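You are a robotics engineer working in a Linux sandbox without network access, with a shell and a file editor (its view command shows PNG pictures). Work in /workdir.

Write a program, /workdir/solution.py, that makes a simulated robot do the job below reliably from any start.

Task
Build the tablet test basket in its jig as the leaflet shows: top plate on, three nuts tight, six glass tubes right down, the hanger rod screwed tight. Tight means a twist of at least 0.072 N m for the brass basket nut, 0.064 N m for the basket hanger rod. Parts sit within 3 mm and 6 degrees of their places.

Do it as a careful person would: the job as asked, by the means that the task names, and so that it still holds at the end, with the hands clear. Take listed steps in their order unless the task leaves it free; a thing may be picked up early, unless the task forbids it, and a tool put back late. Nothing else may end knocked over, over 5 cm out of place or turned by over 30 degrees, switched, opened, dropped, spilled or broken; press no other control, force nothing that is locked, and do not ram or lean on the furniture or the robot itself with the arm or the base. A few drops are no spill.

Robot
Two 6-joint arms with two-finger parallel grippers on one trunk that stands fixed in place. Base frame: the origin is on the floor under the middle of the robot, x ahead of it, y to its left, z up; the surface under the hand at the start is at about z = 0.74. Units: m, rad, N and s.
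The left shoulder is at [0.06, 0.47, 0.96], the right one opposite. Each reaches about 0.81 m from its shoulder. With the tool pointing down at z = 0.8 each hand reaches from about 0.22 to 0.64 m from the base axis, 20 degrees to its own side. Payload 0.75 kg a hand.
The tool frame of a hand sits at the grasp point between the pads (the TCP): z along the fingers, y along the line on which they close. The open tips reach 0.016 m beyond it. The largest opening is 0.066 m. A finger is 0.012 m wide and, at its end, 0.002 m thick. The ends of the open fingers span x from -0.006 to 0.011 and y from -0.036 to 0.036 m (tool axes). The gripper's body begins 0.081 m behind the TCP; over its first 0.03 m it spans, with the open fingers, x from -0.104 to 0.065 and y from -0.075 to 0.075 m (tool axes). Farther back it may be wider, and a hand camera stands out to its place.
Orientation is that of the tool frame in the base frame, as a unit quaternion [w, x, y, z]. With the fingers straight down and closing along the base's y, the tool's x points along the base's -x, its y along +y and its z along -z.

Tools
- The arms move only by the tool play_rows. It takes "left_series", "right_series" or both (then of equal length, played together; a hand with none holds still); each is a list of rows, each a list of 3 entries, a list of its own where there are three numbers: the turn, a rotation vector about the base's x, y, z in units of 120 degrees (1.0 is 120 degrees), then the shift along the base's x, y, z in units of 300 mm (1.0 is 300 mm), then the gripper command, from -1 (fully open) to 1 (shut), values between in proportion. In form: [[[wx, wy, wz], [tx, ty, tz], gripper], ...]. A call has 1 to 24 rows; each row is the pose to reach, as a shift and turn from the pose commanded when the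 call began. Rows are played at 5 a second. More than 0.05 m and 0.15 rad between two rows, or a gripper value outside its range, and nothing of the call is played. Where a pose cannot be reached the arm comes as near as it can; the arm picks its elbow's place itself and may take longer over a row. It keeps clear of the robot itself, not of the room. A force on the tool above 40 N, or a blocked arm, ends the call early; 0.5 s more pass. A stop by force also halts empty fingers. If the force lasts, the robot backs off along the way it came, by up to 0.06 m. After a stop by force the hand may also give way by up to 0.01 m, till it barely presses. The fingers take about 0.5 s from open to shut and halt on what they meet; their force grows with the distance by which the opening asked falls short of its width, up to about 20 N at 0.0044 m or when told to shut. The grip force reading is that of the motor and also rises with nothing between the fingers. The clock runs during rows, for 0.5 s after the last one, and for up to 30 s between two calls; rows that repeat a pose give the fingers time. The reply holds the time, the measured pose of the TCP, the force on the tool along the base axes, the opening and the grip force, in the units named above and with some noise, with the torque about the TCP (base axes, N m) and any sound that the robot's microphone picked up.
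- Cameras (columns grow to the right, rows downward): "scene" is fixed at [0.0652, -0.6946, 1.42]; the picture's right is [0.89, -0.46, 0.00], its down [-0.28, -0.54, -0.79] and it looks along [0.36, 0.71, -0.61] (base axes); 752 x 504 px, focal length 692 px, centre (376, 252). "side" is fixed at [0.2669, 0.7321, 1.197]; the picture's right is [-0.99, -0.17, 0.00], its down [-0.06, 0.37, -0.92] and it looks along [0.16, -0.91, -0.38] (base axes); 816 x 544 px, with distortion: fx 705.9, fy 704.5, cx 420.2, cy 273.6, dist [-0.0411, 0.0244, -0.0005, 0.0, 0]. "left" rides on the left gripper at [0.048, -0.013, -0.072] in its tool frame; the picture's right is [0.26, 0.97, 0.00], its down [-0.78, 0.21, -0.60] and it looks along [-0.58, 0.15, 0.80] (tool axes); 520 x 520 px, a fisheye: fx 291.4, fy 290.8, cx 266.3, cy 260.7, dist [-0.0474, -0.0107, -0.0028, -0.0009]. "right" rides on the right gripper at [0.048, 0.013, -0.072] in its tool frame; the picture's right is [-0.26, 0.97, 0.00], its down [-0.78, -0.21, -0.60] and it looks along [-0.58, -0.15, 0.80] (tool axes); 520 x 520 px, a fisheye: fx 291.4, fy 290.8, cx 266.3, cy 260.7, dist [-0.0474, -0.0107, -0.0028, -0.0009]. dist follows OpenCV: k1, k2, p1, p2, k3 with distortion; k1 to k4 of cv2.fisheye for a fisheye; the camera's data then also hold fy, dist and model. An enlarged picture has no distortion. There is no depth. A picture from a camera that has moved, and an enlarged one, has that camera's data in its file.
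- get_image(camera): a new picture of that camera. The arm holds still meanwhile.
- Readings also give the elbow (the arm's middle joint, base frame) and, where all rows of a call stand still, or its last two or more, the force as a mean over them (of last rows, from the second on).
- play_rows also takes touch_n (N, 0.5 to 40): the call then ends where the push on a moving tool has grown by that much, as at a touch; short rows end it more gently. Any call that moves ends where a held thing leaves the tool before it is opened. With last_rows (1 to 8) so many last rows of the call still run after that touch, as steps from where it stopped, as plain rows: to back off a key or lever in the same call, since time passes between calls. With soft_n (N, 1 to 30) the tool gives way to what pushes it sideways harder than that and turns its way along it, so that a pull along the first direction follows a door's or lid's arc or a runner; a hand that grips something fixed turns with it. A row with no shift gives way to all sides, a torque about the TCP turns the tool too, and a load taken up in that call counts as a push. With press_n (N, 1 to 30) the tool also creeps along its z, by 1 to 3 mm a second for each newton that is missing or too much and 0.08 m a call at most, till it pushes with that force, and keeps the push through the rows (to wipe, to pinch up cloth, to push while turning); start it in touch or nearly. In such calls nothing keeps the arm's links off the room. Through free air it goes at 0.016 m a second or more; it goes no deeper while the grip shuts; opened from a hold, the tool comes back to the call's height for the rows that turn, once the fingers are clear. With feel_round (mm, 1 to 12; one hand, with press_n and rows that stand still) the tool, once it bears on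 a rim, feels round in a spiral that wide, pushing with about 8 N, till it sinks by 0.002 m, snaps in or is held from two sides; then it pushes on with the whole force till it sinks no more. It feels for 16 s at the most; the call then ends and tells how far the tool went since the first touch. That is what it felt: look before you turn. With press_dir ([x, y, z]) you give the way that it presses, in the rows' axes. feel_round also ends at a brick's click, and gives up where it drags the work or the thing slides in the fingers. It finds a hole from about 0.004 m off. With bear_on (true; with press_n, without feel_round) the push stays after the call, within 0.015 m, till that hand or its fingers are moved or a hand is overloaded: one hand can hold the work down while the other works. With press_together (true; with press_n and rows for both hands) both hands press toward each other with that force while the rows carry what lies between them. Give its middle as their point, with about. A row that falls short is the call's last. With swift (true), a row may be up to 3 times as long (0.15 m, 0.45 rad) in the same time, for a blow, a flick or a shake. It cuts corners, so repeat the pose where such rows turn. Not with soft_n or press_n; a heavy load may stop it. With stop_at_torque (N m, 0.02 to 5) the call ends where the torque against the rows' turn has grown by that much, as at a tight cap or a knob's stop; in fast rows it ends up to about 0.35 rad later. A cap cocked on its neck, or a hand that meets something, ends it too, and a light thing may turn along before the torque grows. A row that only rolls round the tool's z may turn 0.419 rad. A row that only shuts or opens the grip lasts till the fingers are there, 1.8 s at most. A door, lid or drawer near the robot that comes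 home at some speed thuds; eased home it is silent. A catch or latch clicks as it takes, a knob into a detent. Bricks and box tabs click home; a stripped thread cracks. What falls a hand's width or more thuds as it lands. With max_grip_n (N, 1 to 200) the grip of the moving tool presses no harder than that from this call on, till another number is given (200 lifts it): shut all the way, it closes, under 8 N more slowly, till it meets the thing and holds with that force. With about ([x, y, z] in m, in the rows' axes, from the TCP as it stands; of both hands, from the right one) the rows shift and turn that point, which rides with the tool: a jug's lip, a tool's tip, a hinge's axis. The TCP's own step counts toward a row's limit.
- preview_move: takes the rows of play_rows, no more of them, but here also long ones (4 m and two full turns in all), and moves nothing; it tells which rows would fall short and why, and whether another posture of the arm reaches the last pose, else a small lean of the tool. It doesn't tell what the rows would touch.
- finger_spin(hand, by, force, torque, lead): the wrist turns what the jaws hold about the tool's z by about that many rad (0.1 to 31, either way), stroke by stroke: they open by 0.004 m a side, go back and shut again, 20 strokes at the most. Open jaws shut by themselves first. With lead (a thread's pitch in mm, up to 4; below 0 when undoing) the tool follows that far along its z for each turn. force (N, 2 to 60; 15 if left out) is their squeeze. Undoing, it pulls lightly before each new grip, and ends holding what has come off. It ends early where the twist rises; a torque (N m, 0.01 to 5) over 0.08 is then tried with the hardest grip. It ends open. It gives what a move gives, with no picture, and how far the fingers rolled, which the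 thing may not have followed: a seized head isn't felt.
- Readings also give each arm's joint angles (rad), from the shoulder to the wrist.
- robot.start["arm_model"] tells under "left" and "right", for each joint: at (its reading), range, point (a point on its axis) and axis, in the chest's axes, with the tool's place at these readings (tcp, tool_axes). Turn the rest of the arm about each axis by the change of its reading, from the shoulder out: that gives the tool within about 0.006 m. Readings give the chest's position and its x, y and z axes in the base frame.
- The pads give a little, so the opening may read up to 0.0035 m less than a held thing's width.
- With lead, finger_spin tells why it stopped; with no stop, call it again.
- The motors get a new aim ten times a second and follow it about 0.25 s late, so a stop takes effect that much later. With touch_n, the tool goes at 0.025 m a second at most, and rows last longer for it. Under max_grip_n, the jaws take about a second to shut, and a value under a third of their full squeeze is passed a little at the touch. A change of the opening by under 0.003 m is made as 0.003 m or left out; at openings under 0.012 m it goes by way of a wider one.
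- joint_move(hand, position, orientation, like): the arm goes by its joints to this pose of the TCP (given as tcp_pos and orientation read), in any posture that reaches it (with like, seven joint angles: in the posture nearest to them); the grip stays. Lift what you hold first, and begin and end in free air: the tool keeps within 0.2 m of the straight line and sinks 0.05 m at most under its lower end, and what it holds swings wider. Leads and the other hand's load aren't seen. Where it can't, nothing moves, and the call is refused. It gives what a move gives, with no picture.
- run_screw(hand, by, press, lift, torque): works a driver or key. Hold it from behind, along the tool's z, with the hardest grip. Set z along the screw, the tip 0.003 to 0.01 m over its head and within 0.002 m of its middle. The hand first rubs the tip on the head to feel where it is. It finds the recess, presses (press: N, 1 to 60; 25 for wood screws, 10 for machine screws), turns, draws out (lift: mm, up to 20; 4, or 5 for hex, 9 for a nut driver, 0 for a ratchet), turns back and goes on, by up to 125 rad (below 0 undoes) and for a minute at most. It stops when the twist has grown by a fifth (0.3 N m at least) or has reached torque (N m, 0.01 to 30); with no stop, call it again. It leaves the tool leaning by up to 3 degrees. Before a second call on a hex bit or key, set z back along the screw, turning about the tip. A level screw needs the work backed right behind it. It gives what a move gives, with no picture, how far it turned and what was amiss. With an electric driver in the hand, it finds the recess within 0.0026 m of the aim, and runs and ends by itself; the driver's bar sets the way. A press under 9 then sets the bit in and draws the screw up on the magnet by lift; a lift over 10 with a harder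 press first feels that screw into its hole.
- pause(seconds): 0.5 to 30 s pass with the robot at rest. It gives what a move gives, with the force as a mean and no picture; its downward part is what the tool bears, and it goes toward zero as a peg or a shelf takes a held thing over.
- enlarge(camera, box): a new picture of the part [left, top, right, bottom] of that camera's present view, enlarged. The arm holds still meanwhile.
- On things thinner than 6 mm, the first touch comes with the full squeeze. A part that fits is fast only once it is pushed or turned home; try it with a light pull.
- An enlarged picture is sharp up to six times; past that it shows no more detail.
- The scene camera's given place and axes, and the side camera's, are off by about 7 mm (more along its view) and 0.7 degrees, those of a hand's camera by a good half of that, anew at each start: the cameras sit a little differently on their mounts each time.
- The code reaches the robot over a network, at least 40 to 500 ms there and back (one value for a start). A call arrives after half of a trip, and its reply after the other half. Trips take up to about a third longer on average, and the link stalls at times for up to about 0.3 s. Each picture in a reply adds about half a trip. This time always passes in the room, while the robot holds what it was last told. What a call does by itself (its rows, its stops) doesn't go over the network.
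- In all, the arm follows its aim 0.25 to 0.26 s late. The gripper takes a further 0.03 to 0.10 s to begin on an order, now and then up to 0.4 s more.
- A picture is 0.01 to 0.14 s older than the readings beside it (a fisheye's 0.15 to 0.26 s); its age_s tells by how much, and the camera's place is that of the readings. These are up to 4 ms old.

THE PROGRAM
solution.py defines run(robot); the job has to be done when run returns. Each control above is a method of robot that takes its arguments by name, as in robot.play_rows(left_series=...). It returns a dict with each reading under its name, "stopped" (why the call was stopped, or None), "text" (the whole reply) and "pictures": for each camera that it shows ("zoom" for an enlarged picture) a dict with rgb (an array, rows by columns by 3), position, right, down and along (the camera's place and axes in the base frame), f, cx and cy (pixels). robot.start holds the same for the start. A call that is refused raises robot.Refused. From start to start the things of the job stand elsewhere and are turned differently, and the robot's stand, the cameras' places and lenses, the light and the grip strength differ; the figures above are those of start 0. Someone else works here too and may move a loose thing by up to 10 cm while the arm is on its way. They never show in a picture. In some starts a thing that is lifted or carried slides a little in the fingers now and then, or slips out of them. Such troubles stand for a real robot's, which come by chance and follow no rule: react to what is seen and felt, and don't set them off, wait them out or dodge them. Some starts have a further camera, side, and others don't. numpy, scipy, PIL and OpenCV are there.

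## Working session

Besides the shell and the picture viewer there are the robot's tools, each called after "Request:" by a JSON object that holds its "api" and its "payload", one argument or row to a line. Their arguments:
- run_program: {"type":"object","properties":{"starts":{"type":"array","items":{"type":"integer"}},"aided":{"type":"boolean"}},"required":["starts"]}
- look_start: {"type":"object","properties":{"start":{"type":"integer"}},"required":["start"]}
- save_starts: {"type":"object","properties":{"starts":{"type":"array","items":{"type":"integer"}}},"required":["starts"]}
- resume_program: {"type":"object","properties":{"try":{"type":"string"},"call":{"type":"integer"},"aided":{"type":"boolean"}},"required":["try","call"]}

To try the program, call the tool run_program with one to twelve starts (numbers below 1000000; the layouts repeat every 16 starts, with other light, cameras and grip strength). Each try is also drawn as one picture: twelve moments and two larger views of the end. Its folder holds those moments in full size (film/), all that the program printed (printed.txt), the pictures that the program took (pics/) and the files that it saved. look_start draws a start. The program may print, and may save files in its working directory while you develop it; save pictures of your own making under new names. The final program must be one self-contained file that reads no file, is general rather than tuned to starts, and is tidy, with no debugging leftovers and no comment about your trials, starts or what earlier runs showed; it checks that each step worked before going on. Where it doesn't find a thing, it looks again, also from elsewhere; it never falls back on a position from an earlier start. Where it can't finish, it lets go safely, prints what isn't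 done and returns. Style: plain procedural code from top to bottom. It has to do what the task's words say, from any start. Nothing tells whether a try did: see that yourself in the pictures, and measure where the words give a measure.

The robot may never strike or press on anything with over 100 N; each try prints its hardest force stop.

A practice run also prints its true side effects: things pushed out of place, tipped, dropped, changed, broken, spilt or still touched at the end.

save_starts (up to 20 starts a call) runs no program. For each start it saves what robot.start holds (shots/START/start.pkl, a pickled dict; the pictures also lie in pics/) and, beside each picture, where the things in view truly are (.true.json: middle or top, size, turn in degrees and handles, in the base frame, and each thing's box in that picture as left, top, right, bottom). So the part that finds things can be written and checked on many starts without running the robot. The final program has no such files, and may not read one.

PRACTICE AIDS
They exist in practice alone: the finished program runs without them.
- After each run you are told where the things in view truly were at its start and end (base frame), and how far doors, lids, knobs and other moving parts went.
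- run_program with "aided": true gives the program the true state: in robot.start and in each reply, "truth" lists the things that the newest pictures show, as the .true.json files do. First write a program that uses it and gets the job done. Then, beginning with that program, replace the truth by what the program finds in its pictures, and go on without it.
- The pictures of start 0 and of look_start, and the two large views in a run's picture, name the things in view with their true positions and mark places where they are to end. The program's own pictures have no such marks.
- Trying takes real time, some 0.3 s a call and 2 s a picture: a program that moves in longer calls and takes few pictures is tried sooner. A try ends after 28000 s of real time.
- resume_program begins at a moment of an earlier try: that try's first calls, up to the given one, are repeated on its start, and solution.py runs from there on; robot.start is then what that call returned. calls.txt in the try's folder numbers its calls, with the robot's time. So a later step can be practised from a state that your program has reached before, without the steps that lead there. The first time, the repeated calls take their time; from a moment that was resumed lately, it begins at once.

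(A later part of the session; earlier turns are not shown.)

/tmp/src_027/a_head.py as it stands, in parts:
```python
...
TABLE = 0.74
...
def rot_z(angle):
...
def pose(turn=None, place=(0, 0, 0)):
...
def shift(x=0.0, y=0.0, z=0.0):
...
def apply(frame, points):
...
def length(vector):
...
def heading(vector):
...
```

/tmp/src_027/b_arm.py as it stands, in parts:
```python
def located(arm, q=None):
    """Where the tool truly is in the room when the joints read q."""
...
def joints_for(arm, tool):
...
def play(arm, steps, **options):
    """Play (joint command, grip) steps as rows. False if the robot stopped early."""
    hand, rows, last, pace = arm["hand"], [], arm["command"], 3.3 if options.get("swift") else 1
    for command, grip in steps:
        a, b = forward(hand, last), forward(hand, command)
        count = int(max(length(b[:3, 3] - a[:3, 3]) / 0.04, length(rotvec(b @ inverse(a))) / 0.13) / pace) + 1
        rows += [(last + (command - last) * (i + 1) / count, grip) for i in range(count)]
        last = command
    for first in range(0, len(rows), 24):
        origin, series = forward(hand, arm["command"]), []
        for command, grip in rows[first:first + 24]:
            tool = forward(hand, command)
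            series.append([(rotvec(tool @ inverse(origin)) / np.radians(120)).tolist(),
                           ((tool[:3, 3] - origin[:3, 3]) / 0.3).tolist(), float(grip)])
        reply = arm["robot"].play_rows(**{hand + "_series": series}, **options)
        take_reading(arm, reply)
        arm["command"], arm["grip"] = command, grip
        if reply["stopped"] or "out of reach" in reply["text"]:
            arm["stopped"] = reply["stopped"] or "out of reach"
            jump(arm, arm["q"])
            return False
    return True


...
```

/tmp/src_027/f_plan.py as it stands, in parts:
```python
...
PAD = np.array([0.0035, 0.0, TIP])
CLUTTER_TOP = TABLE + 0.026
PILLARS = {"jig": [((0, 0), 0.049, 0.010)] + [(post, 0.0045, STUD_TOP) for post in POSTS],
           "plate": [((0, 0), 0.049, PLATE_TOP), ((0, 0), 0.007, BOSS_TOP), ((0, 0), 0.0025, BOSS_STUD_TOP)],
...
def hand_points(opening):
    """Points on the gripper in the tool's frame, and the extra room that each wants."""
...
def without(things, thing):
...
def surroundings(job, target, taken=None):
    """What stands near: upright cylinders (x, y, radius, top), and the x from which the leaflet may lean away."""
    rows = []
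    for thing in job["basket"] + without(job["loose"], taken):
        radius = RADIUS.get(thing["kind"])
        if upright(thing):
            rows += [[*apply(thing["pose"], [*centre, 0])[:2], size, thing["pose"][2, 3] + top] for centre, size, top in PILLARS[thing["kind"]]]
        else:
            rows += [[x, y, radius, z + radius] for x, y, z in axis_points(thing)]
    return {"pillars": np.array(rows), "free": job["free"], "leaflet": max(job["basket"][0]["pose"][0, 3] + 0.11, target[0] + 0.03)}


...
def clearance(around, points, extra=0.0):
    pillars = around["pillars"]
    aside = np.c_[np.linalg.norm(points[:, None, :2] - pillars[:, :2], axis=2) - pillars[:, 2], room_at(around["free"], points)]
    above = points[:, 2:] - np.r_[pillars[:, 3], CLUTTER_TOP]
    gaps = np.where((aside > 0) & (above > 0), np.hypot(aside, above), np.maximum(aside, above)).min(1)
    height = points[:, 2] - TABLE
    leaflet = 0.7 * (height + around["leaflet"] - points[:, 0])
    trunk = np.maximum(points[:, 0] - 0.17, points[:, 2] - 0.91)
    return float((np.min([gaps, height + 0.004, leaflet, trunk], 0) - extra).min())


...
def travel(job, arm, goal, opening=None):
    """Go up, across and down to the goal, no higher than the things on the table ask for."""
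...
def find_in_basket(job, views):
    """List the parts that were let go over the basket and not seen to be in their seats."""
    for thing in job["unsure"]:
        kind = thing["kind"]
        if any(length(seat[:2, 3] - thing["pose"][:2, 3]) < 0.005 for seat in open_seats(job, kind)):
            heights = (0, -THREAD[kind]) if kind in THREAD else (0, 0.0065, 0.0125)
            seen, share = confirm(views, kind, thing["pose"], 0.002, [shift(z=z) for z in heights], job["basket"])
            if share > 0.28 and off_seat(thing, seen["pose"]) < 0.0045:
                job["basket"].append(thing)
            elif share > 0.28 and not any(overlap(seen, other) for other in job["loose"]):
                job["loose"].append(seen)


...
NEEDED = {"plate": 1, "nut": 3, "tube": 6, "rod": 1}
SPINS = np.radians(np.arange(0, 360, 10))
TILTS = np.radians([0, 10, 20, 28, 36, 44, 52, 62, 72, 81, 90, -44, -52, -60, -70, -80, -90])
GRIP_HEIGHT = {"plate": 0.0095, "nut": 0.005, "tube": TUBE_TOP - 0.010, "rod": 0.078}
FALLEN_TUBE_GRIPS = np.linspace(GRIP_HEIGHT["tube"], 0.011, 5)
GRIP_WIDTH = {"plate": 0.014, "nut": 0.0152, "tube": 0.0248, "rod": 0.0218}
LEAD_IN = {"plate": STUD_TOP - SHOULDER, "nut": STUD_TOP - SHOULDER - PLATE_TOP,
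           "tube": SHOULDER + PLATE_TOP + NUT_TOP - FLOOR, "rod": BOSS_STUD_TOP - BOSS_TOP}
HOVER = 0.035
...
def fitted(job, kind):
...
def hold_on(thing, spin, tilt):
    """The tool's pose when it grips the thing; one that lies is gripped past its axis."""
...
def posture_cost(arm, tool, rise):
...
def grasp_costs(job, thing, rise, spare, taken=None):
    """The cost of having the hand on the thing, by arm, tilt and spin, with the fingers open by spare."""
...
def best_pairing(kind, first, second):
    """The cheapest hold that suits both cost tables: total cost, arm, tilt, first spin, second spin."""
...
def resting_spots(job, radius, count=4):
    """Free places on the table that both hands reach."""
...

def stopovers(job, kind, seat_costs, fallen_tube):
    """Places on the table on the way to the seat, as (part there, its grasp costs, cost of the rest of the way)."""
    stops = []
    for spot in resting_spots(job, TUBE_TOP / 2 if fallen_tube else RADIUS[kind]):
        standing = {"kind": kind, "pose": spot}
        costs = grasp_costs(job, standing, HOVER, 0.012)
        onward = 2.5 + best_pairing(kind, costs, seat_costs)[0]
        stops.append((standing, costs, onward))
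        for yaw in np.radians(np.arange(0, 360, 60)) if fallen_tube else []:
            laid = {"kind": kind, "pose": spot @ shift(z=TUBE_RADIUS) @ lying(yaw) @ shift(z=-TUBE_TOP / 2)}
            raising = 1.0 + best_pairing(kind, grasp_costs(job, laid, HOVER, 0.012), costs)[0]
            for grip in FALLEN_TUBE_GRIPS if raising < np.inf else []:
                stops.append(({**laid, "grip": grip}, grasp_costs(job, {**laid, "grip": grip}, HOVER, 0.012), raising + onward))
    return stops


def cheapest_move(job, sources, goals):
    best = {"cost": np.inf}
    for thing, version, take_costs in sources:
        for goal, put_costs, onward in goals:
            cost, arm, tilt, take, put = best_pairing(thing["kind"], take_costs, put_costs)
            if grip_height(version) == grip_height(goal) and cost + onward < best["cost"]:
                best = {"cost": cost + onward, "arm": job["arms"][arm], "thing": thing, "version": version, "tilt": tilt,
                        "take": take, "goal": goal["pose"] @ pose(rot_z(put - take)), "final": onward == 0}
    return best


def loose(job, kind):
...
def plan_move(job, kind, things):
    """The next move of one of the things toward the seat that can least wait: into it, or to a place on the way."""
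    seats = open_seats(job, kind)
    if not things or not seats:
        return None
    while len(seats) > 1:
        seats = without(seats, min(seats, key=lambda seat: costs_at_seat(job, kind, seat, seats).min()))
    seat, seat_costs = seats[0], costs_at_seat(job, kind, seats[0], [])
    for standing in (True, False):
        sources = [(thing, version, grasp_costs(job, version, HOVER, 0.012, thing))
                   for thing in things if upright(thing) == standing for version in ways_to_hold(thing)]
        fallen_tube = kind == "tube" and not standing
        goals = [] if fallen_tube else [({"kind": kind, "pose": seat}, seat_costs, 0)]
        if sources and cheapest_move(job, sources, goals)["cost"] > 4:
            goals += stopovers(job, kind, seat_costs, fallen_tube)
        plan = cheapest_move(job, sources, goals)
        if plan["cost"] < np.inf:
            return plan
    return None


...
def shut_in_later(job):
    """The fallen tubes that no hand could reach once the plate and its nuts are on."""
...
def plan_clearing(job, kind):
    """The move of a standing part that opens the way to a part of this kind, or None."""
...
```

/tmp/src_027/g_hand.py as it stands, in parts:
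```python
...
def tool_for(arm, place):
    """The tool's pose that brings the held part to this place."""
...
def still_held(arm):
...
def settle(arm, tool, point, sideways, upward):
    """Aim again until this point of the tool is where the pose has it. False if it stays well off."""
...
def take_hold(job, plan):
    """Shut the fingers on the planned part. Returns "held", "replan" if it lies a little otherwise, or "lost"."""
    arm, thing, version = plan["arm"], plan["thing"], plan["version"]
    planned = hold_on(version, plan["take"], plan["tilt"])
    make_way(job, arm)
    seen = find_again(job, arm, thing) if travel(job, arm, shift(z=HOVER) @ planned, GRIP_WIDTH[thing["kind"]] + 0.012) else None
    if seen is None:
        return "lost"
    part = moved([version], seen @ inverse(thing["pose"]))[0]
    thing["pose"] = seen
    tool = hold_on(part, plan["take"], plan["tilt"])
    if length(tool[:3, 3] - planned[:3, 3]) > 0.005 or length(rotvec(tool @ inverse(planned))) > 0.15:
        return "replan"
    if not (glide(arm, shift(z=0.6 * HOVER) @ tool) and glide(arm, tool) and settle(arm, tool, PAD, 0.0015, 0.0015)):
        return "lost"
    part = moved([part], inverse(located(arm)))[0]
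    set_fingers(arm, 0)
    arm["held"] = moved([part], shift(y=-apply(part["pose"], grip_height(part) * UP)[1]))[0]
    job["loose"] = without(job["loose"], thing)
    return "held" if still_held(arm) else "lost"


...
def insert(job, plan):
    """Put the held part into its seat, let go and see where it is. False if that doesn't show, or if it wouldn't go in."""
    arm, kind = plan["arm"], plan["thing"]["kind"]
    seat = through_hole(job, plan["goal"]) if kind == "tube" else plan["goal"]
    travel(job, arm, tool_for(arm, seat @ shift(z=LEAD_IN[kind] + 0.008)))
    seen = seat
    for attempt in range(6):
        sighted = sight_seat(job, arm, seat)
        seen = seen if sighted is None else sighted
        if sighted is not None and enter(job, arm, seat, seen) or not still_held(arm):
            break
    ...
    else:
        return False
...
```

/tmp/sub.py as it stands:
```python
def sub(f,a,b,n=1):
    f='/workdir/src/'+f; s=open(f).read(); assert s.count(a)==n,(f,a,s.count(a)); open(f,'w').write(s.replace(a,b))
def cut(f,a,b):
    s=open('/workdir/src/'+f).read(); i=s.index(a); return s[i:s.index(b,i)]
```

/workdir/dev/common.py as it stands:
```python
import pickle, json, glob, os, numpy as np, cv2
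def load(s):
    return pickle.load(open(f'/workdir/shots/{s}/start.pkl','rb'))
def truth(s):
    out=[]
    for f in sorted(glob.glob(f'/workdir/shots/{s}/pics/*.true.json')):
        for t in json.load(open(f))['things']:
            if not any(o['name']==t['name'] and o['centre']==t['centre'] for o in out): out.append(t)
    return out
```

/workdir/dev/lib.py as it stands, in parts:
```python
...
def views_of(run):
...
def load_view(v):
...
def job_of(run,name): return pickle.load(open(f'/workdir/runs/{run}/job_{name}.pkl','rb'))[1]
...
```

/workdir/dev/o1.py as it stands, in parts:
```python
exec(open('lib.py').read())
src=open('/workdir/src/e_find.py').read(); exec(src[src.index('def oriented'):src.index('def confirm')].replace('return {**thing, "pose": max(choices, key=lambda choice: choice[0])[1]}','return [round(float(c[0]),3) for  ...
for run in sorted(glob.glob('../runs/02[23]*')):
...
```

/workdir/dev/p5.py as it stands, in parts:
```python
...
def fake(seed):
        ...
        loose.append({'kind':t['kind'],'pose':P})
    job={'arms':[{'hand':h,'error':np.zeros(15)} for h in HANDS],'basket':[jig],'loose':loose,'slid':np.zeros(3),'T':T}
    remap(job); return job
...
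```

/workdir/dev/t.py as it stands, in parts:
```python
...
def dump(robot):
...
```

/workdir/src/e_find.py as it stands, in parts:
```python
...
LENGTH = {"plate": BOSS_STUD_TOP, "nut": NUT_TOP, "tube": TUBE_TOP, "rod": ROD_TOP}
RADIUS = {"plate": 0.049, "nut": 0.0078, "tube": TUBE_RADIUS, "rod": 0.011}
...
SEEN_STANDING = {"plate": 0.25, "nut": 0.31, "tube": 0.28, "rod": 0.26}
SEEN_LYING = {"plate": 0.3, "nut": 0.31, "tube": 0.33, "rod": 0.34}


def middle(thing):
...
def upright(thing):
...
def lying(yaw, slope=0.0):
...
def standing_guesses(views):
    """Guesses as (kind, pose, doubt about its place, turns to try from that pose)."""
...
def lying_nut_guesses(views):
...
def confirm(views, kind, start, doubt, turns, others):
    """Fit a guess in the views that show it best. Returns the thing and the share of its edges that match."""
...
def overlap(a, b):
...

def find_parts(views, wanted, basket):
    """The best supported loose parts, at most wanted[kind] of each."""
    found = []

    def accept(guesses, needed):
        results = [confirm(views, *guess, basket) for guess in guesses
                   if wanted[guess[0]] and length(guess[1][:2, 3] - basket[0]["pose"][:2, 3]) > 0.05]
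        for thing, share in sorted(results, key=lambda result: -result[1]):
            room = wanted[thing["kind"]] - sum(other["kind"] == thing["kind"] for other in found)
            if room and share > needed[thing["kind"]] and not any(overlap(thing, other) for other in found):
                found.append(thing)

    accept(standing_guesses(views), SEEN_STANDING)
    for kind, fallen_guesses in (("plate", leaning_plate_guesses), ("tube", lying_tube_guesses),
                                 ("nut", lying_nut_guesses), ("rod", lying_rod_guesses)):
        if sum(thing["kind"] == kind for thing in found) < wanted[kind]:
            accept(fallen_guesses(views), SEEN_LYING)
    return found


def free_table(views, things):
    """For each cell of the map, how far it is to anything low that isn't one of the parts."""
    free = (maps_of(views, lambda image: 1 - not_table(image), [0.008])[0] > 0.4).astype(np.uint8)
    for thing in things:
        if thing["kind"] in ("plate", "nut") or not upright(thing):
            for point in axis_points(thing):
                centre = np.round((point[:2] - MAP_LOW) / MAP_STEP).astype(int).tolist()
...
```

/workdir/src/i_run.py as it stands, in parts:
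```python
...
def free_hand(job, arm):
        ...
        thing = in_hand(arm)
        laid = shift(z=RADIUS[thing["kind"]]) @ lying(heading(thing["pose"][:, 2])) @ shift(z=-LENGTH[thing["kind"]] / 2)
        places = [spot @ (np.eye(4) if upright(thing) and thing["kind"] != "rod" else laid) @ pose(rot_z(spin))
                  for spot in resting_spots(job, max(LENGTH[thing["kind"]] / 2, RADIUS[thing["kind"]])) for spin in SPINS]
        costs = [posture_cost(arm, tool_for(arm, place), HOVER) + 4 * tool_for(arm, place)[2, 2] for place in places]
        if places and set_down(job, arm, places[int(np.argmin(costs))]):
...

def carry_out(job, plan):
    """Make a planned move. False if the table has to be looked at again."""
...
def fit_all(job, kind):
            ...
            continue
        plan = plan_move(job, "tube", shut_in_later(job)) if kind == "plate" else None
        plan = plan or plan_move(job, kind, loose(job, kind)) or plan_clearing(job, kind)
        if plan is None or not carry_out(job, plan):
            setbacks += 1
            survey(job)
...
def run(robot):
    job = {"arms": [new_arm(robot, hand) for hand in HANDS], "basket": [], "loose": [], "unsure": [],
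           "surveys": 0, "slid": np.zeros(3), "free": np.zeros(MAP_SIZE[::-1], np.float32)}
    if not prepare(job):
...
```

```bash
cd /workdir/dev; python3 - <<'EOF'
exec(open('/tmp/sub.py').read())
# 1 lying nuts compete with standing ones
sub('e_find.py','''SEEN_LYING = {"plate": 0.3, "nut": 0.31, "tube": 0.33, "rod": 0.34}
''','''SEEN_LYING = {"plate": 0.3, "nut": 0.31, "tube": 0.31, "rod": 0.34}
PLAINLY_LYING = 0.42
''')
sub('e_find.py',cut('e_find.py','def find_parts','def free_table'),'''def find_parts(views, wanted, basket):
    """The best supported loose parts, at most wanted[kind] of each. A fallen nut may pass for a standing one, so both compete."""
    found = []

    def fits(guesses, needed):
        results = [confirm(views, *guess, basket) for guess in guesses
                   if wanted[guess[0]] and length(guess[1][:2, 3] - basket[0]["pose"][:2, 3]) > 0.05]
        return [(thing, share) for thing, share in results if share > needed[thing["kind"]]]

    def lacking(kind):
        return sum(thing["kind"] == kind for thing in found) < wanted[kind]

    def accept(results):
        for thing, _ in sorted(results, key=lambda result: -result[1]):
            if lacking(thing["kind"]) and not any(overlap(thing, other) for other in found):
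                found.append(thing)

    accept(fits(standing_guesses(views), SEEN_STANDING) + fits(lying_nut_guesses(views), {"nut": PLAINLY_LYING}))
    for kind, fallen_guesses in (("plate", leaning_plate_guesses), ("tube", lying_tube_guesses),
                                 ("nut", lying_nut_guesses), ("rod", lying_rod_guesses)):
        if lacking(kind):
            accept(fits(fallen_guesses(views), SEEN_LYING))
    return found


''')
# 2 laid stops for all fallen parts
sub('f_plan.py',cut('f_plan.py','def stopovers','def cheapest_move'),'''def laid_down(kind, yaw):
    return shift(z=RADIUS[kind]) @ lying(yaw) @ shift(z=-LENGTH[kind] / 2)


def stopovers(job, kind, seat_costs, fallen):
    """Places on the table on the way to the seat, as (part there, its grasp costs, cost of the rest of the way)."""
    stops = []
    for spot in resting_spots(job, max(RADIUS[kind], fallen * LENGTH[kind] / 2)):
        standing = {"kind": kind, "pose": spot}
        costs = grasp_costs(job, standing, HOVER, 0.012)
        onward = 2.5 + best_pairing(kind, costs, seat_costs)[0]
        stops.append((standing, costs, onward))
        for yaw in np.radians(np.arange(0, 360, 60)) if fallen and kind != "plate" else []:
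            laid = {"kind": kind, "pose": spot @ laid_down(kind, yaw)}
            rest = onward + 1.0 + best_pairing(kind, grasp_costs(job, laid, HOVER, 0.012), costs)[0]
            for grip in [] if rest == np.inf else FALLEN_TUBE_GRIPS if kind == "tube" else [GRIP_HEIGHT[kind]]:
                stops.append(({**laid, "grip": grip}, grasp_costs(job, {**laid, "grip": grip}, HOVER, 0.012), rest))
    return stops


''')
sub('f_plan.py','''        fallen_tube = kind == "tube" and not standing
        goals = [] if fallen_tube else [({"kind": kind, "pose": seat}, seat_costs, 0)]
        if sources and cheapest_move(job, sources, goals)["cost"] > 4:
            goals += stopovers(job, kind, seat_costs, fallen_tube)
''','''        goals = [({"kind": kind, "pose": seat}, seat_costs, 0)] if standing or kind != "tube" else []
        if sources and cheapest_move(job, sources, goals)["cost"] > 4:
            goals += stopovers(job, kind, seat_costs, not standing)
''')
sub('i_run.py','''        laid = shift(z=RADIUS[thing["kind"]]) @ lying(heading(thing["pose"][:, 2])) @ shift(z=-LENGTH[thing["kind"]] / 2)
        places = [spot @ (np.eye(4) if upright(thing) and thing["kind"] != "rod" else laid) @ pose(rot_z(spin))
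                  for spot in resting_spots(job, max(LENGTH[thing["kind"]] / 2, RADIUS[thing["kind"]])) for spin in SPINS]
''','''        kind = thing["kind"]
        stands = kind == "plate" or (upright(thing) and kind != "rod")
        resting = np.eye(4) if stands else laid_down(kind, heading(thing["pose"][:, 2]))
        places = [spot @ resting @ pose(rot_z(spin))
                  for spot in resting_spots(job, max(LENGTH[kind] / 2, RADIUS[kind])) for spin in SPINS]
''')
# 4 last resort among low things, bumps
sub('f_plan.py','''CLUTTER_TOP = TABLE + 0.026
''','''CLUTTER_TOP, BOARD_TOP = TABLE + 0.026, TABLE + 0.008
''')
sub('f_plan.py','''    rows = []
    for thing in job["basket"] + without''','''    rows = list(job["bumps"])
    for thing in job["basket"] + without''')
sub('f_plan.py','''    return {"pillars": np.array(rows), "free": job["free"], "leaflet": max(job["basket"][0]["pose"][0, 3] + 0.11, target[0] + 0.03)}
''','''    return {"pillars": np.array(rows), "free": job["free"], "clutter": job.get("clutter", CLUTTER_TOP),
            "leaflet": max(job["basket"][0]["pose"][0, 3] + 0.11, target[0] + 0.03)}
''')
sub('f_plan.py','np.r_[pillars[:, 3], CLUTTER_TOP]','np.r_[pillars[:, 3], around["clutter"]]')
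s=open('/workdir/src/f_plan.py').read()
open('/workdir/src/f_plan.py','w').write(s+'''

def choose_move(job, kind):
    """Fallen tubes that the plate would shut in come first. As a last resort the fingers reach in between low things."""
    plan = plan_move(job, "tube", shut_in_later(job)) if kind == "plate" else None
    plan = plan or plan_move(job, kind, loose(job, kind)) or plan_clearing(job, kind)
    return plan or plan_move({**job, "clutter": BOARD_TOP}, kind, loose(job, kind))
''')
sub('g_hand.py','''settle(arm, tool, PAD, 0.0015, 0.0015)):
        return "lost"
''','''settle(arm, tool, PAD, 0.0015, 0.0015)):
        tips = apply(located(arm), PAD + np.outer([1, -1], [0, arm["width"] / 2, 0]))
        job["bumps"] += [[x, y, 0.002, z] for x, y, z in tips]
        return "lost"
''')
sub('i_run.py','''        plan = plan_move(job, "tube", shut_in_later(job)) if kind == "plate" else None
        plan = plan or plan_move(job, kind, loose(job, kind)) or plan_clearing(job, kind)
        if plan is None or not carry_out(job, plan):
''','''        plan = choose_move(job, kind)
        if plan is None:
            job["bumps"] = []
        if plan is None or not carry_out(job, plan):
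''')
sub('i_run.py','"unsure": [],\n','"unsure": [], "bumps": [],\n')
# 5
sub('b_arm.py','''        reply = arm["robot"].play_rows(**{hand + "_series": series}, **options)
''','''        try:
            reply = arm["robot"].play_rows(**{hand + "_series": series}, **options)
        except arm["robot"].Refused:
            arm["stopped"] = "refused"
            return False
''')
sub('g_hand.py','''    travel(job, arm, tool_for(arm, seat @ shift(z=LEAD_IN[kind] + 0.008)))
    seen = seat
''','''    if not travel(job, arm, tool_for(arm, seat @ shift(z=LEAD_IN[kind] + 0.008))) and still_held(arm):
        return False
    seen = seat
''')
EOF
sed -i "s/'slid':np.zeros(3)/'slid':np.zeros(3),'bumps':[]/" p1.py p5.py
python3 build.py; python3 - <<'EOF'
import json,glob
for f in glob.glob('/workdir/shots/0/**/*.true.json',recursive=True)[:1]:
    for t in json.load(open(f)):
        print(t if isinstance(t,str) else {k:v for k,v in t.items() if k in('name','centre','size','top')})
EOF
```

```text
1733 lines
time_s
things
```

```bash
cd /workdir/runs; for s in 54 55 56 63; do echo == $s; grep -E "SABOTAGE|survey|NONE" 027_start$s/dev.txt | cut -c1-260; ls 027_start$s | grep job | sort -t_ -k2 -n | tail -2; done; tail -25 ../dev/wrap.py; python3 - <<'EOF'
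import sys; sys.path.insert(0,'/workdir/dev'); import os; os.chdir('/workdir/dev')
import common
for t in common.truth(0): print({k:v for k,v in t.items() if k in('name','centre','size')})
EOF
```

```text
== 54
[139 196s cpu18] survey ['j'] nut(616,291) tube(378,33) tube(366,-47) nut(549,270) nut(461,353) tube(626,-60) plate(369,326) tube(572,79) tube(489,-21) rod(553,351) tube(427,31)
[173 263s cpu21] SABOTAGE dropped nut from [461.25 352.02 849.85] [([0.458, 0.349, 0.746], 161.0, 0)]
[257 367s cpu28] survey ['j', 'p'] tube(626,-60) tube(366,-45) tube(378,33) tube(489,-20) nut(616,291) tube(572,79) nut(461,351) nut(549,270) rod(553,352) tube(429,31)
[454 838s cpu48] SABOTAGE dropped tube from [466.62  80.55 892.2 ] [([0.482, -0.025, 0.787], -90.0, 0)]
[538 942s cpu65] survey ['j', 'p', 'n', 'n', 'n'] tube(366,-45) tube(624,-60) tube(579,82) tube(379,33) tube(489,-20) rod(553,352) tube(554,77,lying)
[634 1134s cpu84] SABOTAGE dropped tube from [486.31 -22.65 899.96] [([0.437, -0.053, 0.76], -76.0, 90)]
[718 1238s cpu101] survey ['j', 'p', 'n', 'n', 'n', 't', 't', 't'] tube(625,-60) rod(553,351) tube(550,76,lying) tube(443,-48,lying)
[836 1506s cpu143] PLAN tube NONE
[836 1506s cpu144] PLAN tube NONE
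[909 1605s cpu161] survey ['j', 'p', 'n', 'n', 'n', 't', 't', 't', 't', 't'] rod(553,351) tube(445,-48,lying)
[909 1605s cpu169] PLAN tube NONE
[909 1605s cpu169] PLAN tube NONE
[982 1720s cpu185] survey ['j', 'p', 'n', 'n', 'n', 't', 't', 't', 't', 't'] rod(553,352) tube(444,-48,lying)
[982 1720s cpu193] PLAN tube NONE
[982 1720s cpu193] PLAN tube NONE
[1056 1837s cpu211] survey ['j', 'p', 'n', 'n', 'n', 't', 't', 't', 't', 't'] rod(553,351)
[1056 1837s cpu211] PLAN tube NONE
[1130 1948s cpu227] survey ['j', 'p', 'n', 'n', 'n', 't', 't', 't', 't', 't'] rod(553,352) tube(444,-48,lying)
job_790.pkl
job_808.pkl
== 55
[136 195s cpu15] survey ['j'] nut(487,202) tube(528,-155) nut(471,73) nut(476,274) tube(357,-386) plate(356,115) tube(378,-277) rod(559,-16) tube(315,-197) tube(355,-231) tube(301,-257)
[215 307s cpu23] survey ['j'] tube(357,-387) nut(471,73) nut(487,202) nut(476,275) tube(529,-155) tube(356,-230) tube(379,-277) plate(414,157) tube(316,-197) tube(302,-257) rod(558,-15)
[230 341s cpu24] SABOTAGE dropped plate from [438.28  58.93 866.33] [([0.452, 0.076, 0.752], 110.0, 0)]
[312 446s cpu31] survey ['j'] nut(476,275) tube(357,-386) nut(487,202) tube(528,-155) tube(355,-230) tube(316,-197) nut(468,77) tube(379,-276) tube(302,-257) rod(559,-16)
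[312 446s cpu31] PLAN plate NONE
[385 544s cpu38] survey ['j'] tube(529,-155) tube(357,-387) nut(487,202) nut(476,275) nut(469,77) tube(316,-196) tube(379,-277) tube(302,-257) tube(356,-230) rod(558,-16)
[385 544s cpu38] PLAN plate NONE
[459 645s cpu45] survey ['j'] tube(357,-386) nut(487,202) nut(476,275) tube(528,-155) nut(468,77) tube(379,-277) tube(315,-197) tube(355,-230) rod(559,-15) tube(302,-257)
[459 645s cpu45] PLAN plate NONE
[533 746s cpu52] survey ['j'] tube(356,-386) nut(477,274) nut(487,202) nut(468,77) tube(529,-155) tube(355,-230) rod(558,-15) tube(316,-197) tube(302,-257) tube(380,-277)
[533 746s cpu52] PLAN plate NONE
[607 848s cpu58] survey ['j'] tube(528,-155) nut(476,275) tube(357,-387) nut(487,202) nut(468,77) tube(316,-197) tube(355,-230) tube(379,-277) rod(558,-15) tube(302,-257)
job_136.pkl
job_215.pkl
== 56
[136 178s cpu16] survey ['j'] tube(440,7) tube(469,-184) nut(428,189) plate(276,278) nut(452,282) nut(490,150) tube(326,-111) tube(334,-60) tube(404,-130) rod(550,264) tube(319,-163)
[171 242s cpu20] SABOTAGE dropped nut from [441.99 190.84 868.08] [([0.427, 0.183, 0.746], 71.0, 0)]
[255 336s cpu28] survey ['j', 'p'] tube(440,7) tube(334,-60) nut(428,188) tube(404,-130) tube(469,-184) tube(327,-111) tube(319,-163) rod(549,264) nut(490,150) nut(515,246,lying)
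[376 615s cpu38] PLAN nut NONE
[376 615s cpu38] PLAN nut NONE
[449 698s cpu45] survey ['j', 'p', 'n', 'n'] tube(440,7) tube(334,-60) tube(469,-184) tube(327,-111) tube(404,-130) rod(550,264) tube(319,-162) nut(514,246)
[528 798s cpu53] survey ['j', 'p', 'n', 'n'] tube(440,6) tube(469,-184) tube(334,-60) tube(327,-111) rod(550,263) tube(403,-130) tube(319,-163) nut(515,246,lying)
[528 798s cpu55] PLAN nut NONE
[528 798s cpu55] PLAN nut NONE
[601 888s cpu63] survey ['j', 'p', 'n', 'n'] tube(469,-184) rod(549,263) tube(440,7) tube(334,-60) tube(327,-111) tube(404,-129) tube(320,-162) nut(515,246,lying)
[601 888s cpu65] PLAN nut NONE
[601 888s cpu65] PLAN nut NONE
[675 982s cpu70] survey ['j', 'p', 'n', 'n'] tube(470,-184) tube(440,7) tube(334,-60) tube(403,-130) tube(327,-111) rod(549,263) tube(319,-162) nut(514,247)
[753 1079s cpu77] survey ['j', 'p', 'n', 'n'] tube(440,7) tube(469,-184) rod(549,264) tube(403,-130) tube(326,-111) tube(319,-163) tube(334,-60) nut(515,246,lying)
job_449.pkl
job_675.pkl
== 63
[136 174s cpu15] survey ['j'] tube(348,9) tube(445,-36) nut(433,213) tube(442,-148) nut(343,115) tube(385,-162) tube(455,-198) tube(306,-222) plate(315,316) nut(437,404) rod(565,300)
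[292 502s cpu27] SABOTAGE dropped nut from [461.32 317.91 857.79] [([0.455, 0.312, 0.746], -56.0, 0)]
[376 593s cpu34] survey ['j', 'p', 'n', 'n'] tube(347,9) nut(460,317) tube(307,-222) tube(445,-36) tube(384,-162) tube(442,-148) tube(455,-199) rod(565,300)
[481 809s cpu51] SABOTAGE dropped tube from [444.71 -35.75 889.05] [([0.433, -0.042, 0.779], -179.0, 0)]
[565 899s cpu57] survey ['j', 'p', 'n', 'n', 'n', 't'] tube(445,-36) tube(306,-222) tube(384,-162) tube(455,-198) tube(442,-148) rod(565,300)
[793 1283s cpu83] SABOTAGE dropped rod from [557.99 265.72 907.58] [([0.58, 0.214, 0.749], -145.0, 87)]
[877 1374s cpu96] survey ['j', 'p', 'n', 'n', 'n', 't', 't', 't', 't', 't', 't'] rod(587,223,lying)
[877 1374s cpu98] PLAN rod NONE
[877 1374s cpu98] PLAN rod NONE
[950 1467s cpu111] survey ['j', 'p', 'n', 'n', 'n', 't', 't', 't', 't', 't', 't'] rod(587,223,lying)
[950 1467s cpu112] PLAN rod NONE
[950 1467s cpu112] PLAN rod NONE
[1024 1562s cpu127] survey ['j', 'p', 'n', 'n', 'n', 't', 't', 't', 't', 't', 't'] rod(587,222,lying)
[1024 1562s cpu129] PLAN rod NONE
[1024 1562s cpu129] PLAN rod NONE
[1098 1661s cpu142] survey ['j', 'p', 'n', 'n', 'n', 't', 't', 't', 't', 't', 't'] rod(587,222,lying)
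[1098 1661s cpu143] PLAN rod NONE
[1098 1661s cpu143] PLAN rod NONE
[1172 1755s cpu157] survey ['j', 'p', 'n', 'n', 'n', 't', 't', 't', 't', 't', 't'] rod(587,222,lying)
[1172 1755s cpu158] PLAN rod NONE
[1172 1755s cpu158] PLAN rod NONE
[1246 1852s cpu172] survey ['j', 'p', 'n', 'n', 'n', 't', 't', 't', 't', 't', 't'] rod(587,222,lying)
job_750.pkl
job_779.pkl
    return ok
def strip(job):
    return {**job, "arms": [{**a, "robot": None} for a in job["arms"]]}
def save(job, name="", extra=None):
    pickle.dump((DEV["n"], strip(job), extra), open("job_%d.pkl" % DEV["n"], "wb")); say("SAVED", name)
def restore(robot, run, n):
    DEV["n"], job, extra = pickle.load(open("/workdir/runs/%s/job_%d.pkl" % (run, n), "rb"))
    for a in job["arms"]:
        a["robot"] = robot
        if a["hand"] + "_tcp_pos" in robot.start:
            old = a["q"]; take_reading(a, robot.start); say("restored", a["hand"], (a["q"] - old) * 1e3)
    DEV["job"] = job
    return job, extra
def status(arm, tag="", frame=None):
    T = located(arm) if not arm["held"] else in_hand(arm)["pose"]
    say(tag, arm["hand"], six(T if frame is None else inverse(frame) @ T), "w %.1f" % (arm["width"] * 1e3), "g", DEV["last"][arm["hand"] + "_grasp_force"], "F", arm["force"], "M", arm["torque"])
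def tell_truth(*names):
    say("   truth", [(t["name"].split()[-1], t["centre"], t["yaw"], t["tilt"], {k: v for k, v in t.items() if k not in ("name", "centre", "yaw", "tilt", "size", "box", "foot_top_z")}) for t in DEV.get("truth", []) if any(n in t["name"] for n in names)])
def run(robot):
    try:
        main(Proxy(robot))
    except Exception:
        say(traceback.format_exc()); print(traceback.format_exc())
    import resource; say("END rss %d MB" % (resource.getrusage(resource.RUSAGE_SELF).ru_maxrss // 1024))
    pickle.dump((DEV["log"], DEV["views"]), open("log.pkl", "wb"))
{'name': 'basket top plate', 'centre': [0.372, 0.099, 0.752], 'size': [0.098, 0.097, 0.024]}
{'name': 'glass basket tube', 'centre': [0.297, -0.075, 0.779], 'size': [0.024, 0.024, 0.078]}
{'name': 'glass basket tube', 'centre': [0.328, -0.172, 0.779], 'size': [0.024, 0.024, 0.078]}
{'name': 'glass basket tube', 'centre': [0.548, -0.341, 0.779], 'size': [0.024, 0.024, 0.078]}
{'name': 'glass basket tube', 'centre': [0.419, -0.103, 0.779], 'size': [0.024, 0.024, 0.078]}
{'name': 'glass basket tube', 'centre': [0.565, -0.235, 0.752], 'size': [0.024, 0.024, 0.078]}
{'name': 'glass basket tube', 'centre': [0.482, -0.277, 0.787], 'size': [0.024, 0.024, 0.078]}
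{'name': 'brass basket nut', 'centre': [0.605, 0.151, 0.746], 'size': [0.015, 0.015, 0.013]}
{'name': 'brass basket nut', 'centre': [0.59, 0.212, 0.746], 'size': [0.015, 0.015, 0.013]}
{'name': 'brass basket nut', 'centre': [0.586, 0.076, 0.746], 'size': [0.015, 0.015, 0.013]}
{'name': 'basket hanger rod', 'centre': [0.544, 0.142, 0.79], 'size': [0.022, 0.022, 0.09]}
{'name': 'tube draining board', 'centre': [0.452, -0.225, 0.751], 'size': [0.16, 0.116, 0.023]}
{'name': 'basket frame', 'centre': [0.492, -0.02, 0.788], 'size': [0.098, 0.098, 0.084]}
{'name': 'hanger stand', 'centre': [0.544, 0.142, 0.753], 'size': [0.052, 0.052, 0.026]}
```

```bash
cd /workdir/dev; cat > p7.py <<'EOF'
exec(open('lib.py').read())
# offline: redo a survey of a run and plan from it.  run job lo hi kind
run,jn,a,b,kind=sys.argv[1],sys.argv[2],int(sys.argv[3]),int(sys.argv[4]),sys.argv[5]
log,views=views_of(run); job=job_of(run,jn); job['bumps']=[]
V=[load_view(v) for v in views if a<v['n']<=b][-36:]
job['basket']=[t for t in V[0]['things'] if length(t['pose'][:2,3]-V[0]['things'][0]['pose'][:2,3])<0.05 and t['pose'][2,3]>TABLE+0.015]
wanted={k:c-len(fitted(job,k)) for k,c in NEEDED.items()}
t=time.time(); job['loose']=find_parts(V,wanted,job['basket']); job['free']=free_table(V,job['loose'])
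print('%.0fs'%(time.time()-t),[(t['kind'],np.round(middle(t)*1e3).tolist(),np.round(t['pose'][:3,2],2).tolist()) for t in job['loose'] if t['kind']==kind])
for i in range(6):
    t=time.time(); p=choose_move(job,kind)
    if p is None: print('NONE'); break
    k=p['thing']['kind']
    print('%.0fs'%(time.time()-t),k,p['arm']['hand'],'slide' if p.get('slide') else 'final' if p['final'] else 'relay' if p['goal'][2,2]>0.9 else 'lay','tilt %.0f cost %.1f'%(np.degrees(p['tilt']),p['cost']),np.round(p['goal'][:3,3]*1e3),'tool z',hold_on(p['version'],p['take'],p['tilt'])[:3,2])
    job['loose']=without(job['loose'],p['thing'])
    job['basket' if p['final'] else 'loose'].append({'kind':k,'pose':p['goal']})
    if p['final']: break
EOF
(python3 p7.py 027_start54 808 909 982 tube; python3 p7.py 027_start55 215 312 385 plate; python3 p7.py 027_start63 779 877 950 rod) > /tmp/o1 2>&1 &
(python3 p7.py 027_start56 449 376 449 nut; python3 p7.py 027_start56 449 528 601 nut;  python3 p7.py 027_start56 449 601 675 nut) > /tmp/o2 2>&1; wait; cat /tmp/o1 /tmp/o2
```

```text
17s [('tube', [444.0, -48.0, 762.0], [0.97, 0.25, 0.02])]
16s tube right relay tilt -60 cost 9.5 [325. -65. 740.] tool z [ 0.5   0.13 -0.86]
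0s tube left final tilt 10 cost 3.2 [472. 169. 759.] tool z [ 0.09 -0.15 -0.98]
6s [('plate', [445.0, 80.0, 751.0], [-0.0, -0.0, 1.0])]
0s plate left final tilt 28 cost 1.5 [436. -66. 818.] tool z [ 0.46  0.09 -0.88]
14s [('rod', [587.0, 223.0, 748.0], [0.71, -0.7, 0.05])]
NONE
6s [('nut', [515.0, 246.0, 746.0], [-0.48, -0.88, 0.0])]
5s nut left final tilt -52 cost 8.6 [435.  85. 824.] tool z [ 0.41  0.47 -0.78]
6s [('nut', [515.0, 246.0, 747.0], [-0.46, -0.89, -0.05])]
5s nut left final tilt -60 cost 8.8 [435.  85. 824.] tool z [ 0.38  0.41 -0.83]
5s [('nut', [514.0, 245.0, 748.0], [-0.48, -0.88, 0.01])]
6s nut left final tilt -52 cost 7.4 [435.  85. 824.] tool z [ 0.41  0.47 -0.78]
```

```bash
cd /workdir/dev; python3 - <<'EOF'
exec(open('/tmp/sub.py').read())
sub('f_plan.py','72, 81, 90, -44, -52, -60, -70, -80, -90])','72, 81, 90, 110, 130, -44, -52, -60, -70, -80, -90, -110, -130])')
EOF
(python3 p7.py 027_start63 779 877 950 rod) > /tmp/o1 2>&1 & python3 p1.py 0 1 2 4 9 10 14 > /tmp/o2; wait; cat /tmp/o1 /tmp/o2
```

```text
13s [('rod', [587.0, 223.0, 748.0], [0.71, -0.7, 0.05])]
NONE
0 49s shut 0 | pR t20 c1 | nL t28 c2 | nL t36 c5 | r~L t10 c3 (0.54,0.18) | nL t28 c4 | tL t36 c4 | tR t28 c3 | tR t20 c2 | tL t36 c4 | t~R t0 c5 (0.33,-0.00) | tL t20 c3 | t~R t90 c11 (0.28,-0.04)g39 | t~L t-60 c10 (0.30,0.13) | tR t20 c4 | rL t28 c1
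1 38s shut 0 | pL t0 c0 | nL t0 c1 | nL t0 c1 | nL t0 c1 | tL t10 c2 | tL t10 c3 | tL t20 c2 | tL t28 c4 | t~R t0 c5 (0.31,-0.03) | tL t10 c2 | t~R t90 c11 (0.26,-0.10)g39 | t~L t-60 c9 (0.30,0.19) | tL t10 c3 | rL t20 c0
2 33s shut 0 | pL t0 c0 | nL t0 c1 | nL t0 c1 | nL t0 c1 | tL t10 c2 | tL t10 c3 | tL t20 c2 | tL t28 c4 | t~R t0 c5 (0.27,0.01) | tL t10 c2 | t~R t62 c10 (0.30,0.06) | tL t10 c3 | rL t20 c0
4 42s shut 0 | pL t0 c0 | nL t10 c1 | nL t0 c1 | nL t10 c3 | tL t10 c2 | tL t28 c3 | tL t20 c3 | tR t28 c4 | tR t28 c4 | t~R t90 c11 (0.25,-0.08)g68 | t~L t-60 c9 (0.30,0.21) | tL t10 c3 | rL t20 c0
9 49s shut 0 | pL t20 c1 | nL t20 c2 | nL t20 c2 | nL t28 c2 | tR t36 c4 | t~R t0 c6 (0.33,-0.00) | tL t28 c3 | t~R t0 c5 (0.33,-0.00) | tL t10 c2 | tR t28 c3 | tR t28 c3 | t~R t-80 c12 (0.28,0.09)g25 | t~R t-52 c10 (0.30,-0.08) | tL t20 c4 | rL t20 c1
10 48s shut 1 | t~L t-90 c11 (0.28,0.11)g68 | pL t0 c0 | nL t0 c1 | nL t0 c1 | nL t0 c1 | tL t10 c2 | tL t28 c3 | tL t28 c4 | tR t44 c6 | t~R t0 c5 (0.33,-0.00) | tL t10 c2 | t~R t-60 c9 (0.27,-0.05) | tL t10 c3 | rL t20 c0
14 43s shut 0 | pL t10 c0 | nL t20 c1 | nL t10 c1 | nL t0 c1 | tL t20 c3 | tR t36 c4 | tL t36 c4 | t~R t0 c4 (0.33,-0.00) | tL t10 c2 | tR t36 c4 | t~R t90 c10 (0.25,-0.08)g53 | t~L t-52 c9 (0.30,0.15) | tL t10 c3 | rL t20 c0
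```

```bash
cd /workdir/dev; cat > p8.py <<'EOF'
exec(open('p7.py').read().split("for i in range(6)")[0])
th=loose(job,kind)[0]; pickle.dump(job,open('/tmp/j63.pkl','wb'))
print([(t['kind'],np.round(middle(t)*1e3).tolist()) for t in job['basket']])
around=surroundings(job,th['pose'][:3,3],th); pts,extra=hand_points(GRIP_WIDTH[kind]+0.012)
for tilt in TILTS:
  for spin in SPINS:
    tool=hold_on(th,spin,tilt)
    if abs(tool[2,1])>0.2 or tool[2,2]>-0.1: continue
    print('%.0f %.0f'%(np.degrees(tilt),np.degrees(spin)),tool[:3,2],[round(posture_cost(a,tool,HOVER),1) for a in job['arms']],joints_for(job['arms'][0],tool),'%.1f'%(1e3*clearance(around,apply(tool,pts),extra)))
EOF
python3 p8.py 027_start63 779 877 950 rod; python3 f9.py 027_start63 877 950 0.587 0.223 0.75
```

```text
15s [('rod', [587.0, 223.0, 748.0], [0.71, -0.7, 0.05])]
8Traceback (most recent call last):
  File "/workdir/dev/p8.py", line 3, in <module>
    print([(t['kind'],np.round(middle(t)*1e3).tolist()) for t in job['basket']])
                               ~~~~~~^^^
  File "<string>", line 762, in middle
KeyError: 'jig'
```

```bash
cd /workdir/dev; sed -i "s/^print(\[(t\['kind'\],np.round(middle(t).*/print(job['basket'][0]['pose'][:3,3])/" p8.py; python3 p8.py 027_start63 779 877 950 rod
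```

```text
14s [('rod', [587.0, 223.0, 748.0], [0.71, -0.7, 0.05])]
[0.45 0.09 0.76]
10 0 [-0.69  0.69 -0.22] [inf, inf] [-0.54  1.57  0.21  0.49  2.66  0.51] -157.3
10 10 [-0.67  0.71 -0.22] [inf, inf] [-0.55  1.57  0.21  0.53  2.65  0.37] -160.3
10 350 [-0.71  0.67 -0.22] [inf, inf] [-0.53  1.57  0.21  0.45  2.67  0.64] -151.8
20 0 [-0.65  0.65 -0.39] [inf, inf] [-0.54  1.53  0.21  0.37  2.54  0.41] -147.4
20 10 [-0.61  0.69 -0.38] [inf, inf] [-0.55  1.53  0.21  0.44  2.52  0.3 ] -148.7
20 350 [-0.7   0.61 -0.38] [inf, inf] [-0.52  1.53  0.21  0.29  2.56  0.52] -144.2
28 0 [-0.61  0.61 -0.51] [inf, inf] [-0.53  1.5   0.21  0.29  2.44  0.37] -137.0
28 10 [-0.55  0.66 -0.5 ] [inf, inf] [-0.55  1.5   0.21  0.39  2.42  0.27] -136.8
28 350 [-0.67  0.55 -0.5 ] [inf, inf] [-0.51  1.5   0.21  0.2   2.46  0.46] -135.7
36 0 [-0.55  0.55 -0.63] [inf, inf] [-0.53  1.47  0.21  0.24  2.33  0.33] -124.5
36 10 [-0.48  0.62 -0.62] [inf, inf] [-0.55  1.47  0.21  0.34  2.31  0.24] -122.7
36 350 [-0.62  0.48 -0.62] [inf, inf] [-0.5   1.47  0.21  0.13  2.36  0.42] -125.3
44 0 [-0.49  0.48 -0.73] [inf, inf] [-0.52  1.44  0.21  0.19  2.23  0.31] -110.3
44 10 [-0.4   0.57 -0.72] [inf, inf] [-0.55  1.45  0.21  0.3   2.2   0.23] -106.8
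44 350 [-0.57  0.4  -0.72] [inf, inf] [-0.49  1.45  0.21  0.07  2.26  0.38] -113.1
52 0 [-0.41  0.41 -0.82] [inf, inf] [-0.51  1.42  0.21  0.14  2.11  0.29] -94.5
52 10 [-0.31  0.5  -0.8 ] [inf, inf] [-0.55  1.42  0.21  0.27  2.08  0.22] -89.4
52 350 [-0.51  0.31 -0.81] [inf, inf] [-0.47  1.42  0.21  0.01  2.15  0.36] -99.4
62 0 [-0.3  0.3 -0.9] [inf, inf] [-0.5   1.39  0.21  0.09  1.97  0.28] -73.0
62 10 [-0.19  0.41 -0.89] [inf, inf] [-0.54  1.4   0.21  0.23  1.93  0.21] -66.0
62 350 [-0.41  0.19 -0.89] [inf, inf] [-0.46  1.4   0.21 -0.05  2.02  0.35] -80.5
72 0 [-0.19  0.19 -0.96] [inf, inf] [-0.49  1.38  0.21  0.04  1.82  0.28] -50.4
72 10 [-0.07  0.3  -0.95] [inf, inf] [-0.54  1.38  0.21  0.19  1.78  0.21] -41.4
72 350 [-0.3   0.07 -0.95] [inf, inf] [-0.44  1.38  0.21 -0.11  1.87  0.34] -60.3
81 0 [-0.08  0.08 -0.99] [inf, inf] [-0.47  1.37  0.21 -0.01  1.68  0.29] -29.5
81 10 [ 0.04  0.2  -0.98] [inf, inf] [-0.53  1.37  0.21  0.16  1.63  0.22] -25.4
81 350 [-0.2  -0.04 -0.98] [inf, inf] [-0.42  1.37  0.21 -0.16  1.74  0.35] -41.5
90 0 [ 0.03 -0.03 -1.  ] [inf, inf] [-0.45  1.36  0.21 -0.06  1.53  0.3 ] -27.3
90 10 [ 0.16  0.09 -0.98] [inf, inf] [-0.51  1.21  0.53  0.12  1.32  0.21] -25.2
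90 350 [-0.09 -0.16 -0.98] [inf, inf] [-0.4   1.37  0.21 -0.22  1.59  0.36] -29.2
110 0 [ 0.28 -0.27 -0.92] [np.float64(0.1), inf] [-0.41  0.93  1.14 -0.26  0.72  0.48] -26.4
110 10 [ 0.39 -0.16 -0.91] [np.float64(0.0), inf] [-0.47  0.9   1.22  0.03  0.6   0.26] -24.1
110 350 [ 0.16 -0.39 -0.91] [np.float64(0.1), inf] [-0.35  0.99  1.03 -0.46  0.87  0.61] -28.4
130 0 [ 0.48 -0.48 -0.73] [np.float64(0.7), inf] [-0.36  0.84  1.49 -1.24  0.3   1.47] -25.9
130 10 [ 0.58 -0.38 -0.72] [inf, inf] [-0.42  0.82  1.54 -1.43  0.12  1.74] -23.8
130 350 [ 0.39 -0.57 -0.72] [np.float64(0.7), inf] [-0.31  0.88  1.42 -1.21  0.49  1.36] -27.5
-44 170 [-0.57  0.4  -0.72] [inf, inf] [-0.49  1.44  0.21  0.07  2.27 -2.76] -78.7
-44 180 [-0.49  0.48 -0.73] [inf, inf] [-0.52  1.44  0.21  0.18  2.23 -2.83] -71.6
-44 190 [-0.4   0.57 -0.72] [inf, inf] [-0.55  1.44  0.21  0.3   2.2  -2.91] -66.8
-52 170 [-0.51  0.31 -0.81] [inf, inf] [-0.47  1.42  0.21  0.01  2.16 -2.78] -68.3
-52 180 [-0.41  0.41 -0.82] [inf, inf] [-0.51  1.42  0.21  0.14  2.12 -2.85] -60.3
-52 190 [-0.31  0.5  -0.8 ] [inf, inf] [-0.55  1.42  0.21  0.27  2.09 -2.92] -54.4
-60 170 [-0.43  0.22 -0.88] [inf, inf] [-0.46  1.4   0.21 -0.04  2.05 -2.79] -57.8
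-60 180 [-0.32  0.32 -0.89] [inf, inf] [-0.5   1.4   0.21  0.1   2.01 -2.86] -48.5
-60 190 [-0.22  0.43 -0.88] [inf, inf] [-0.54  1.4   0.21  0.24  1.97 -2.93] -41.6
-70 170 [-0.32  0.09 -0.94] [inf, inf] [-0.44  1.38  0.21 -0.1   1.91 -2.8 ] -44.8
-70 180 [-0.21  0.21 -0.96] [inf, inf] [-0.49  1.38  0.21  0.05  1.86 -2.86] -33.3
-70 190 [-0.09  0.33 -0.94] [inf, inf] [-0.54  1.38  0.21  0.2   1.82 -2.93] -25.4
-80 170 [-0.21 -0.03 -0.98] [inf, inf] [-0.42  1.37  0.21 -0.16  1.76 -2.79] -32.4
-80 180 [-0.09  0.09 -0.99] [inf, inf] [-0.47  1.37  0.21 -0.    1.7  -2.85] -27.5
-80 190 [ 0.03  0.21 -0.98] [inf, inf] [-0.53  1.37  0.21  0.16  1.66 -2.92] -25.4
-90 170 [-0.09 -0.16 -0.98] [inf, inf] [-0.4   1.37  0.21 -0.22  1.6  -2.78] -29.2
-90 180 [ 0.03 -0.03 -1.  ] [inf, inf] [-0.45  1.3   0.35 -0.06  1.47 -2.83] -27.3
-90 190 [ 0.16  0.09 -0.98] [inf, inf] [-0.51  1.17  0.61  0.12  1.28 -2.94] -25.2
-110 170 [ 0.16 -0.39 -0.91] [np.float64(1.1), inf] [-0.35  0.98  1.07 -0.47  0.86 -2.52] -28.4
-110 180 [ 0.28 -0.27 -0.92] [np.float64(1.1), inf] [-0.41  0.92  1.17 -0.26  0.71 -2.65] -26.4
-110 190 [ 0.39 -0.16 -0.91] [np.float64(1.3), inf] [-0.47  0.89  1.25  0.02  0.59 -2.87] -24.1
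-130 170 [ 0.39 -0.57 -0.72] [np.float64(0.9), inf] [-0.31  0.88  1.43 -1.23  0.49 -1.76] -27.5
-130 180 [ 0.48 -0.48 -0.73] [np.float64(0.8), inf] [-0.36  0.84  1.5  -1.27  0.31 -1.63] -25.9
-130 190 [ 0.58 -0.38 -0.72] [inf, inf] [-0.42  0.82  1.56 -1.52  0.13 -1.31] -23.8
```

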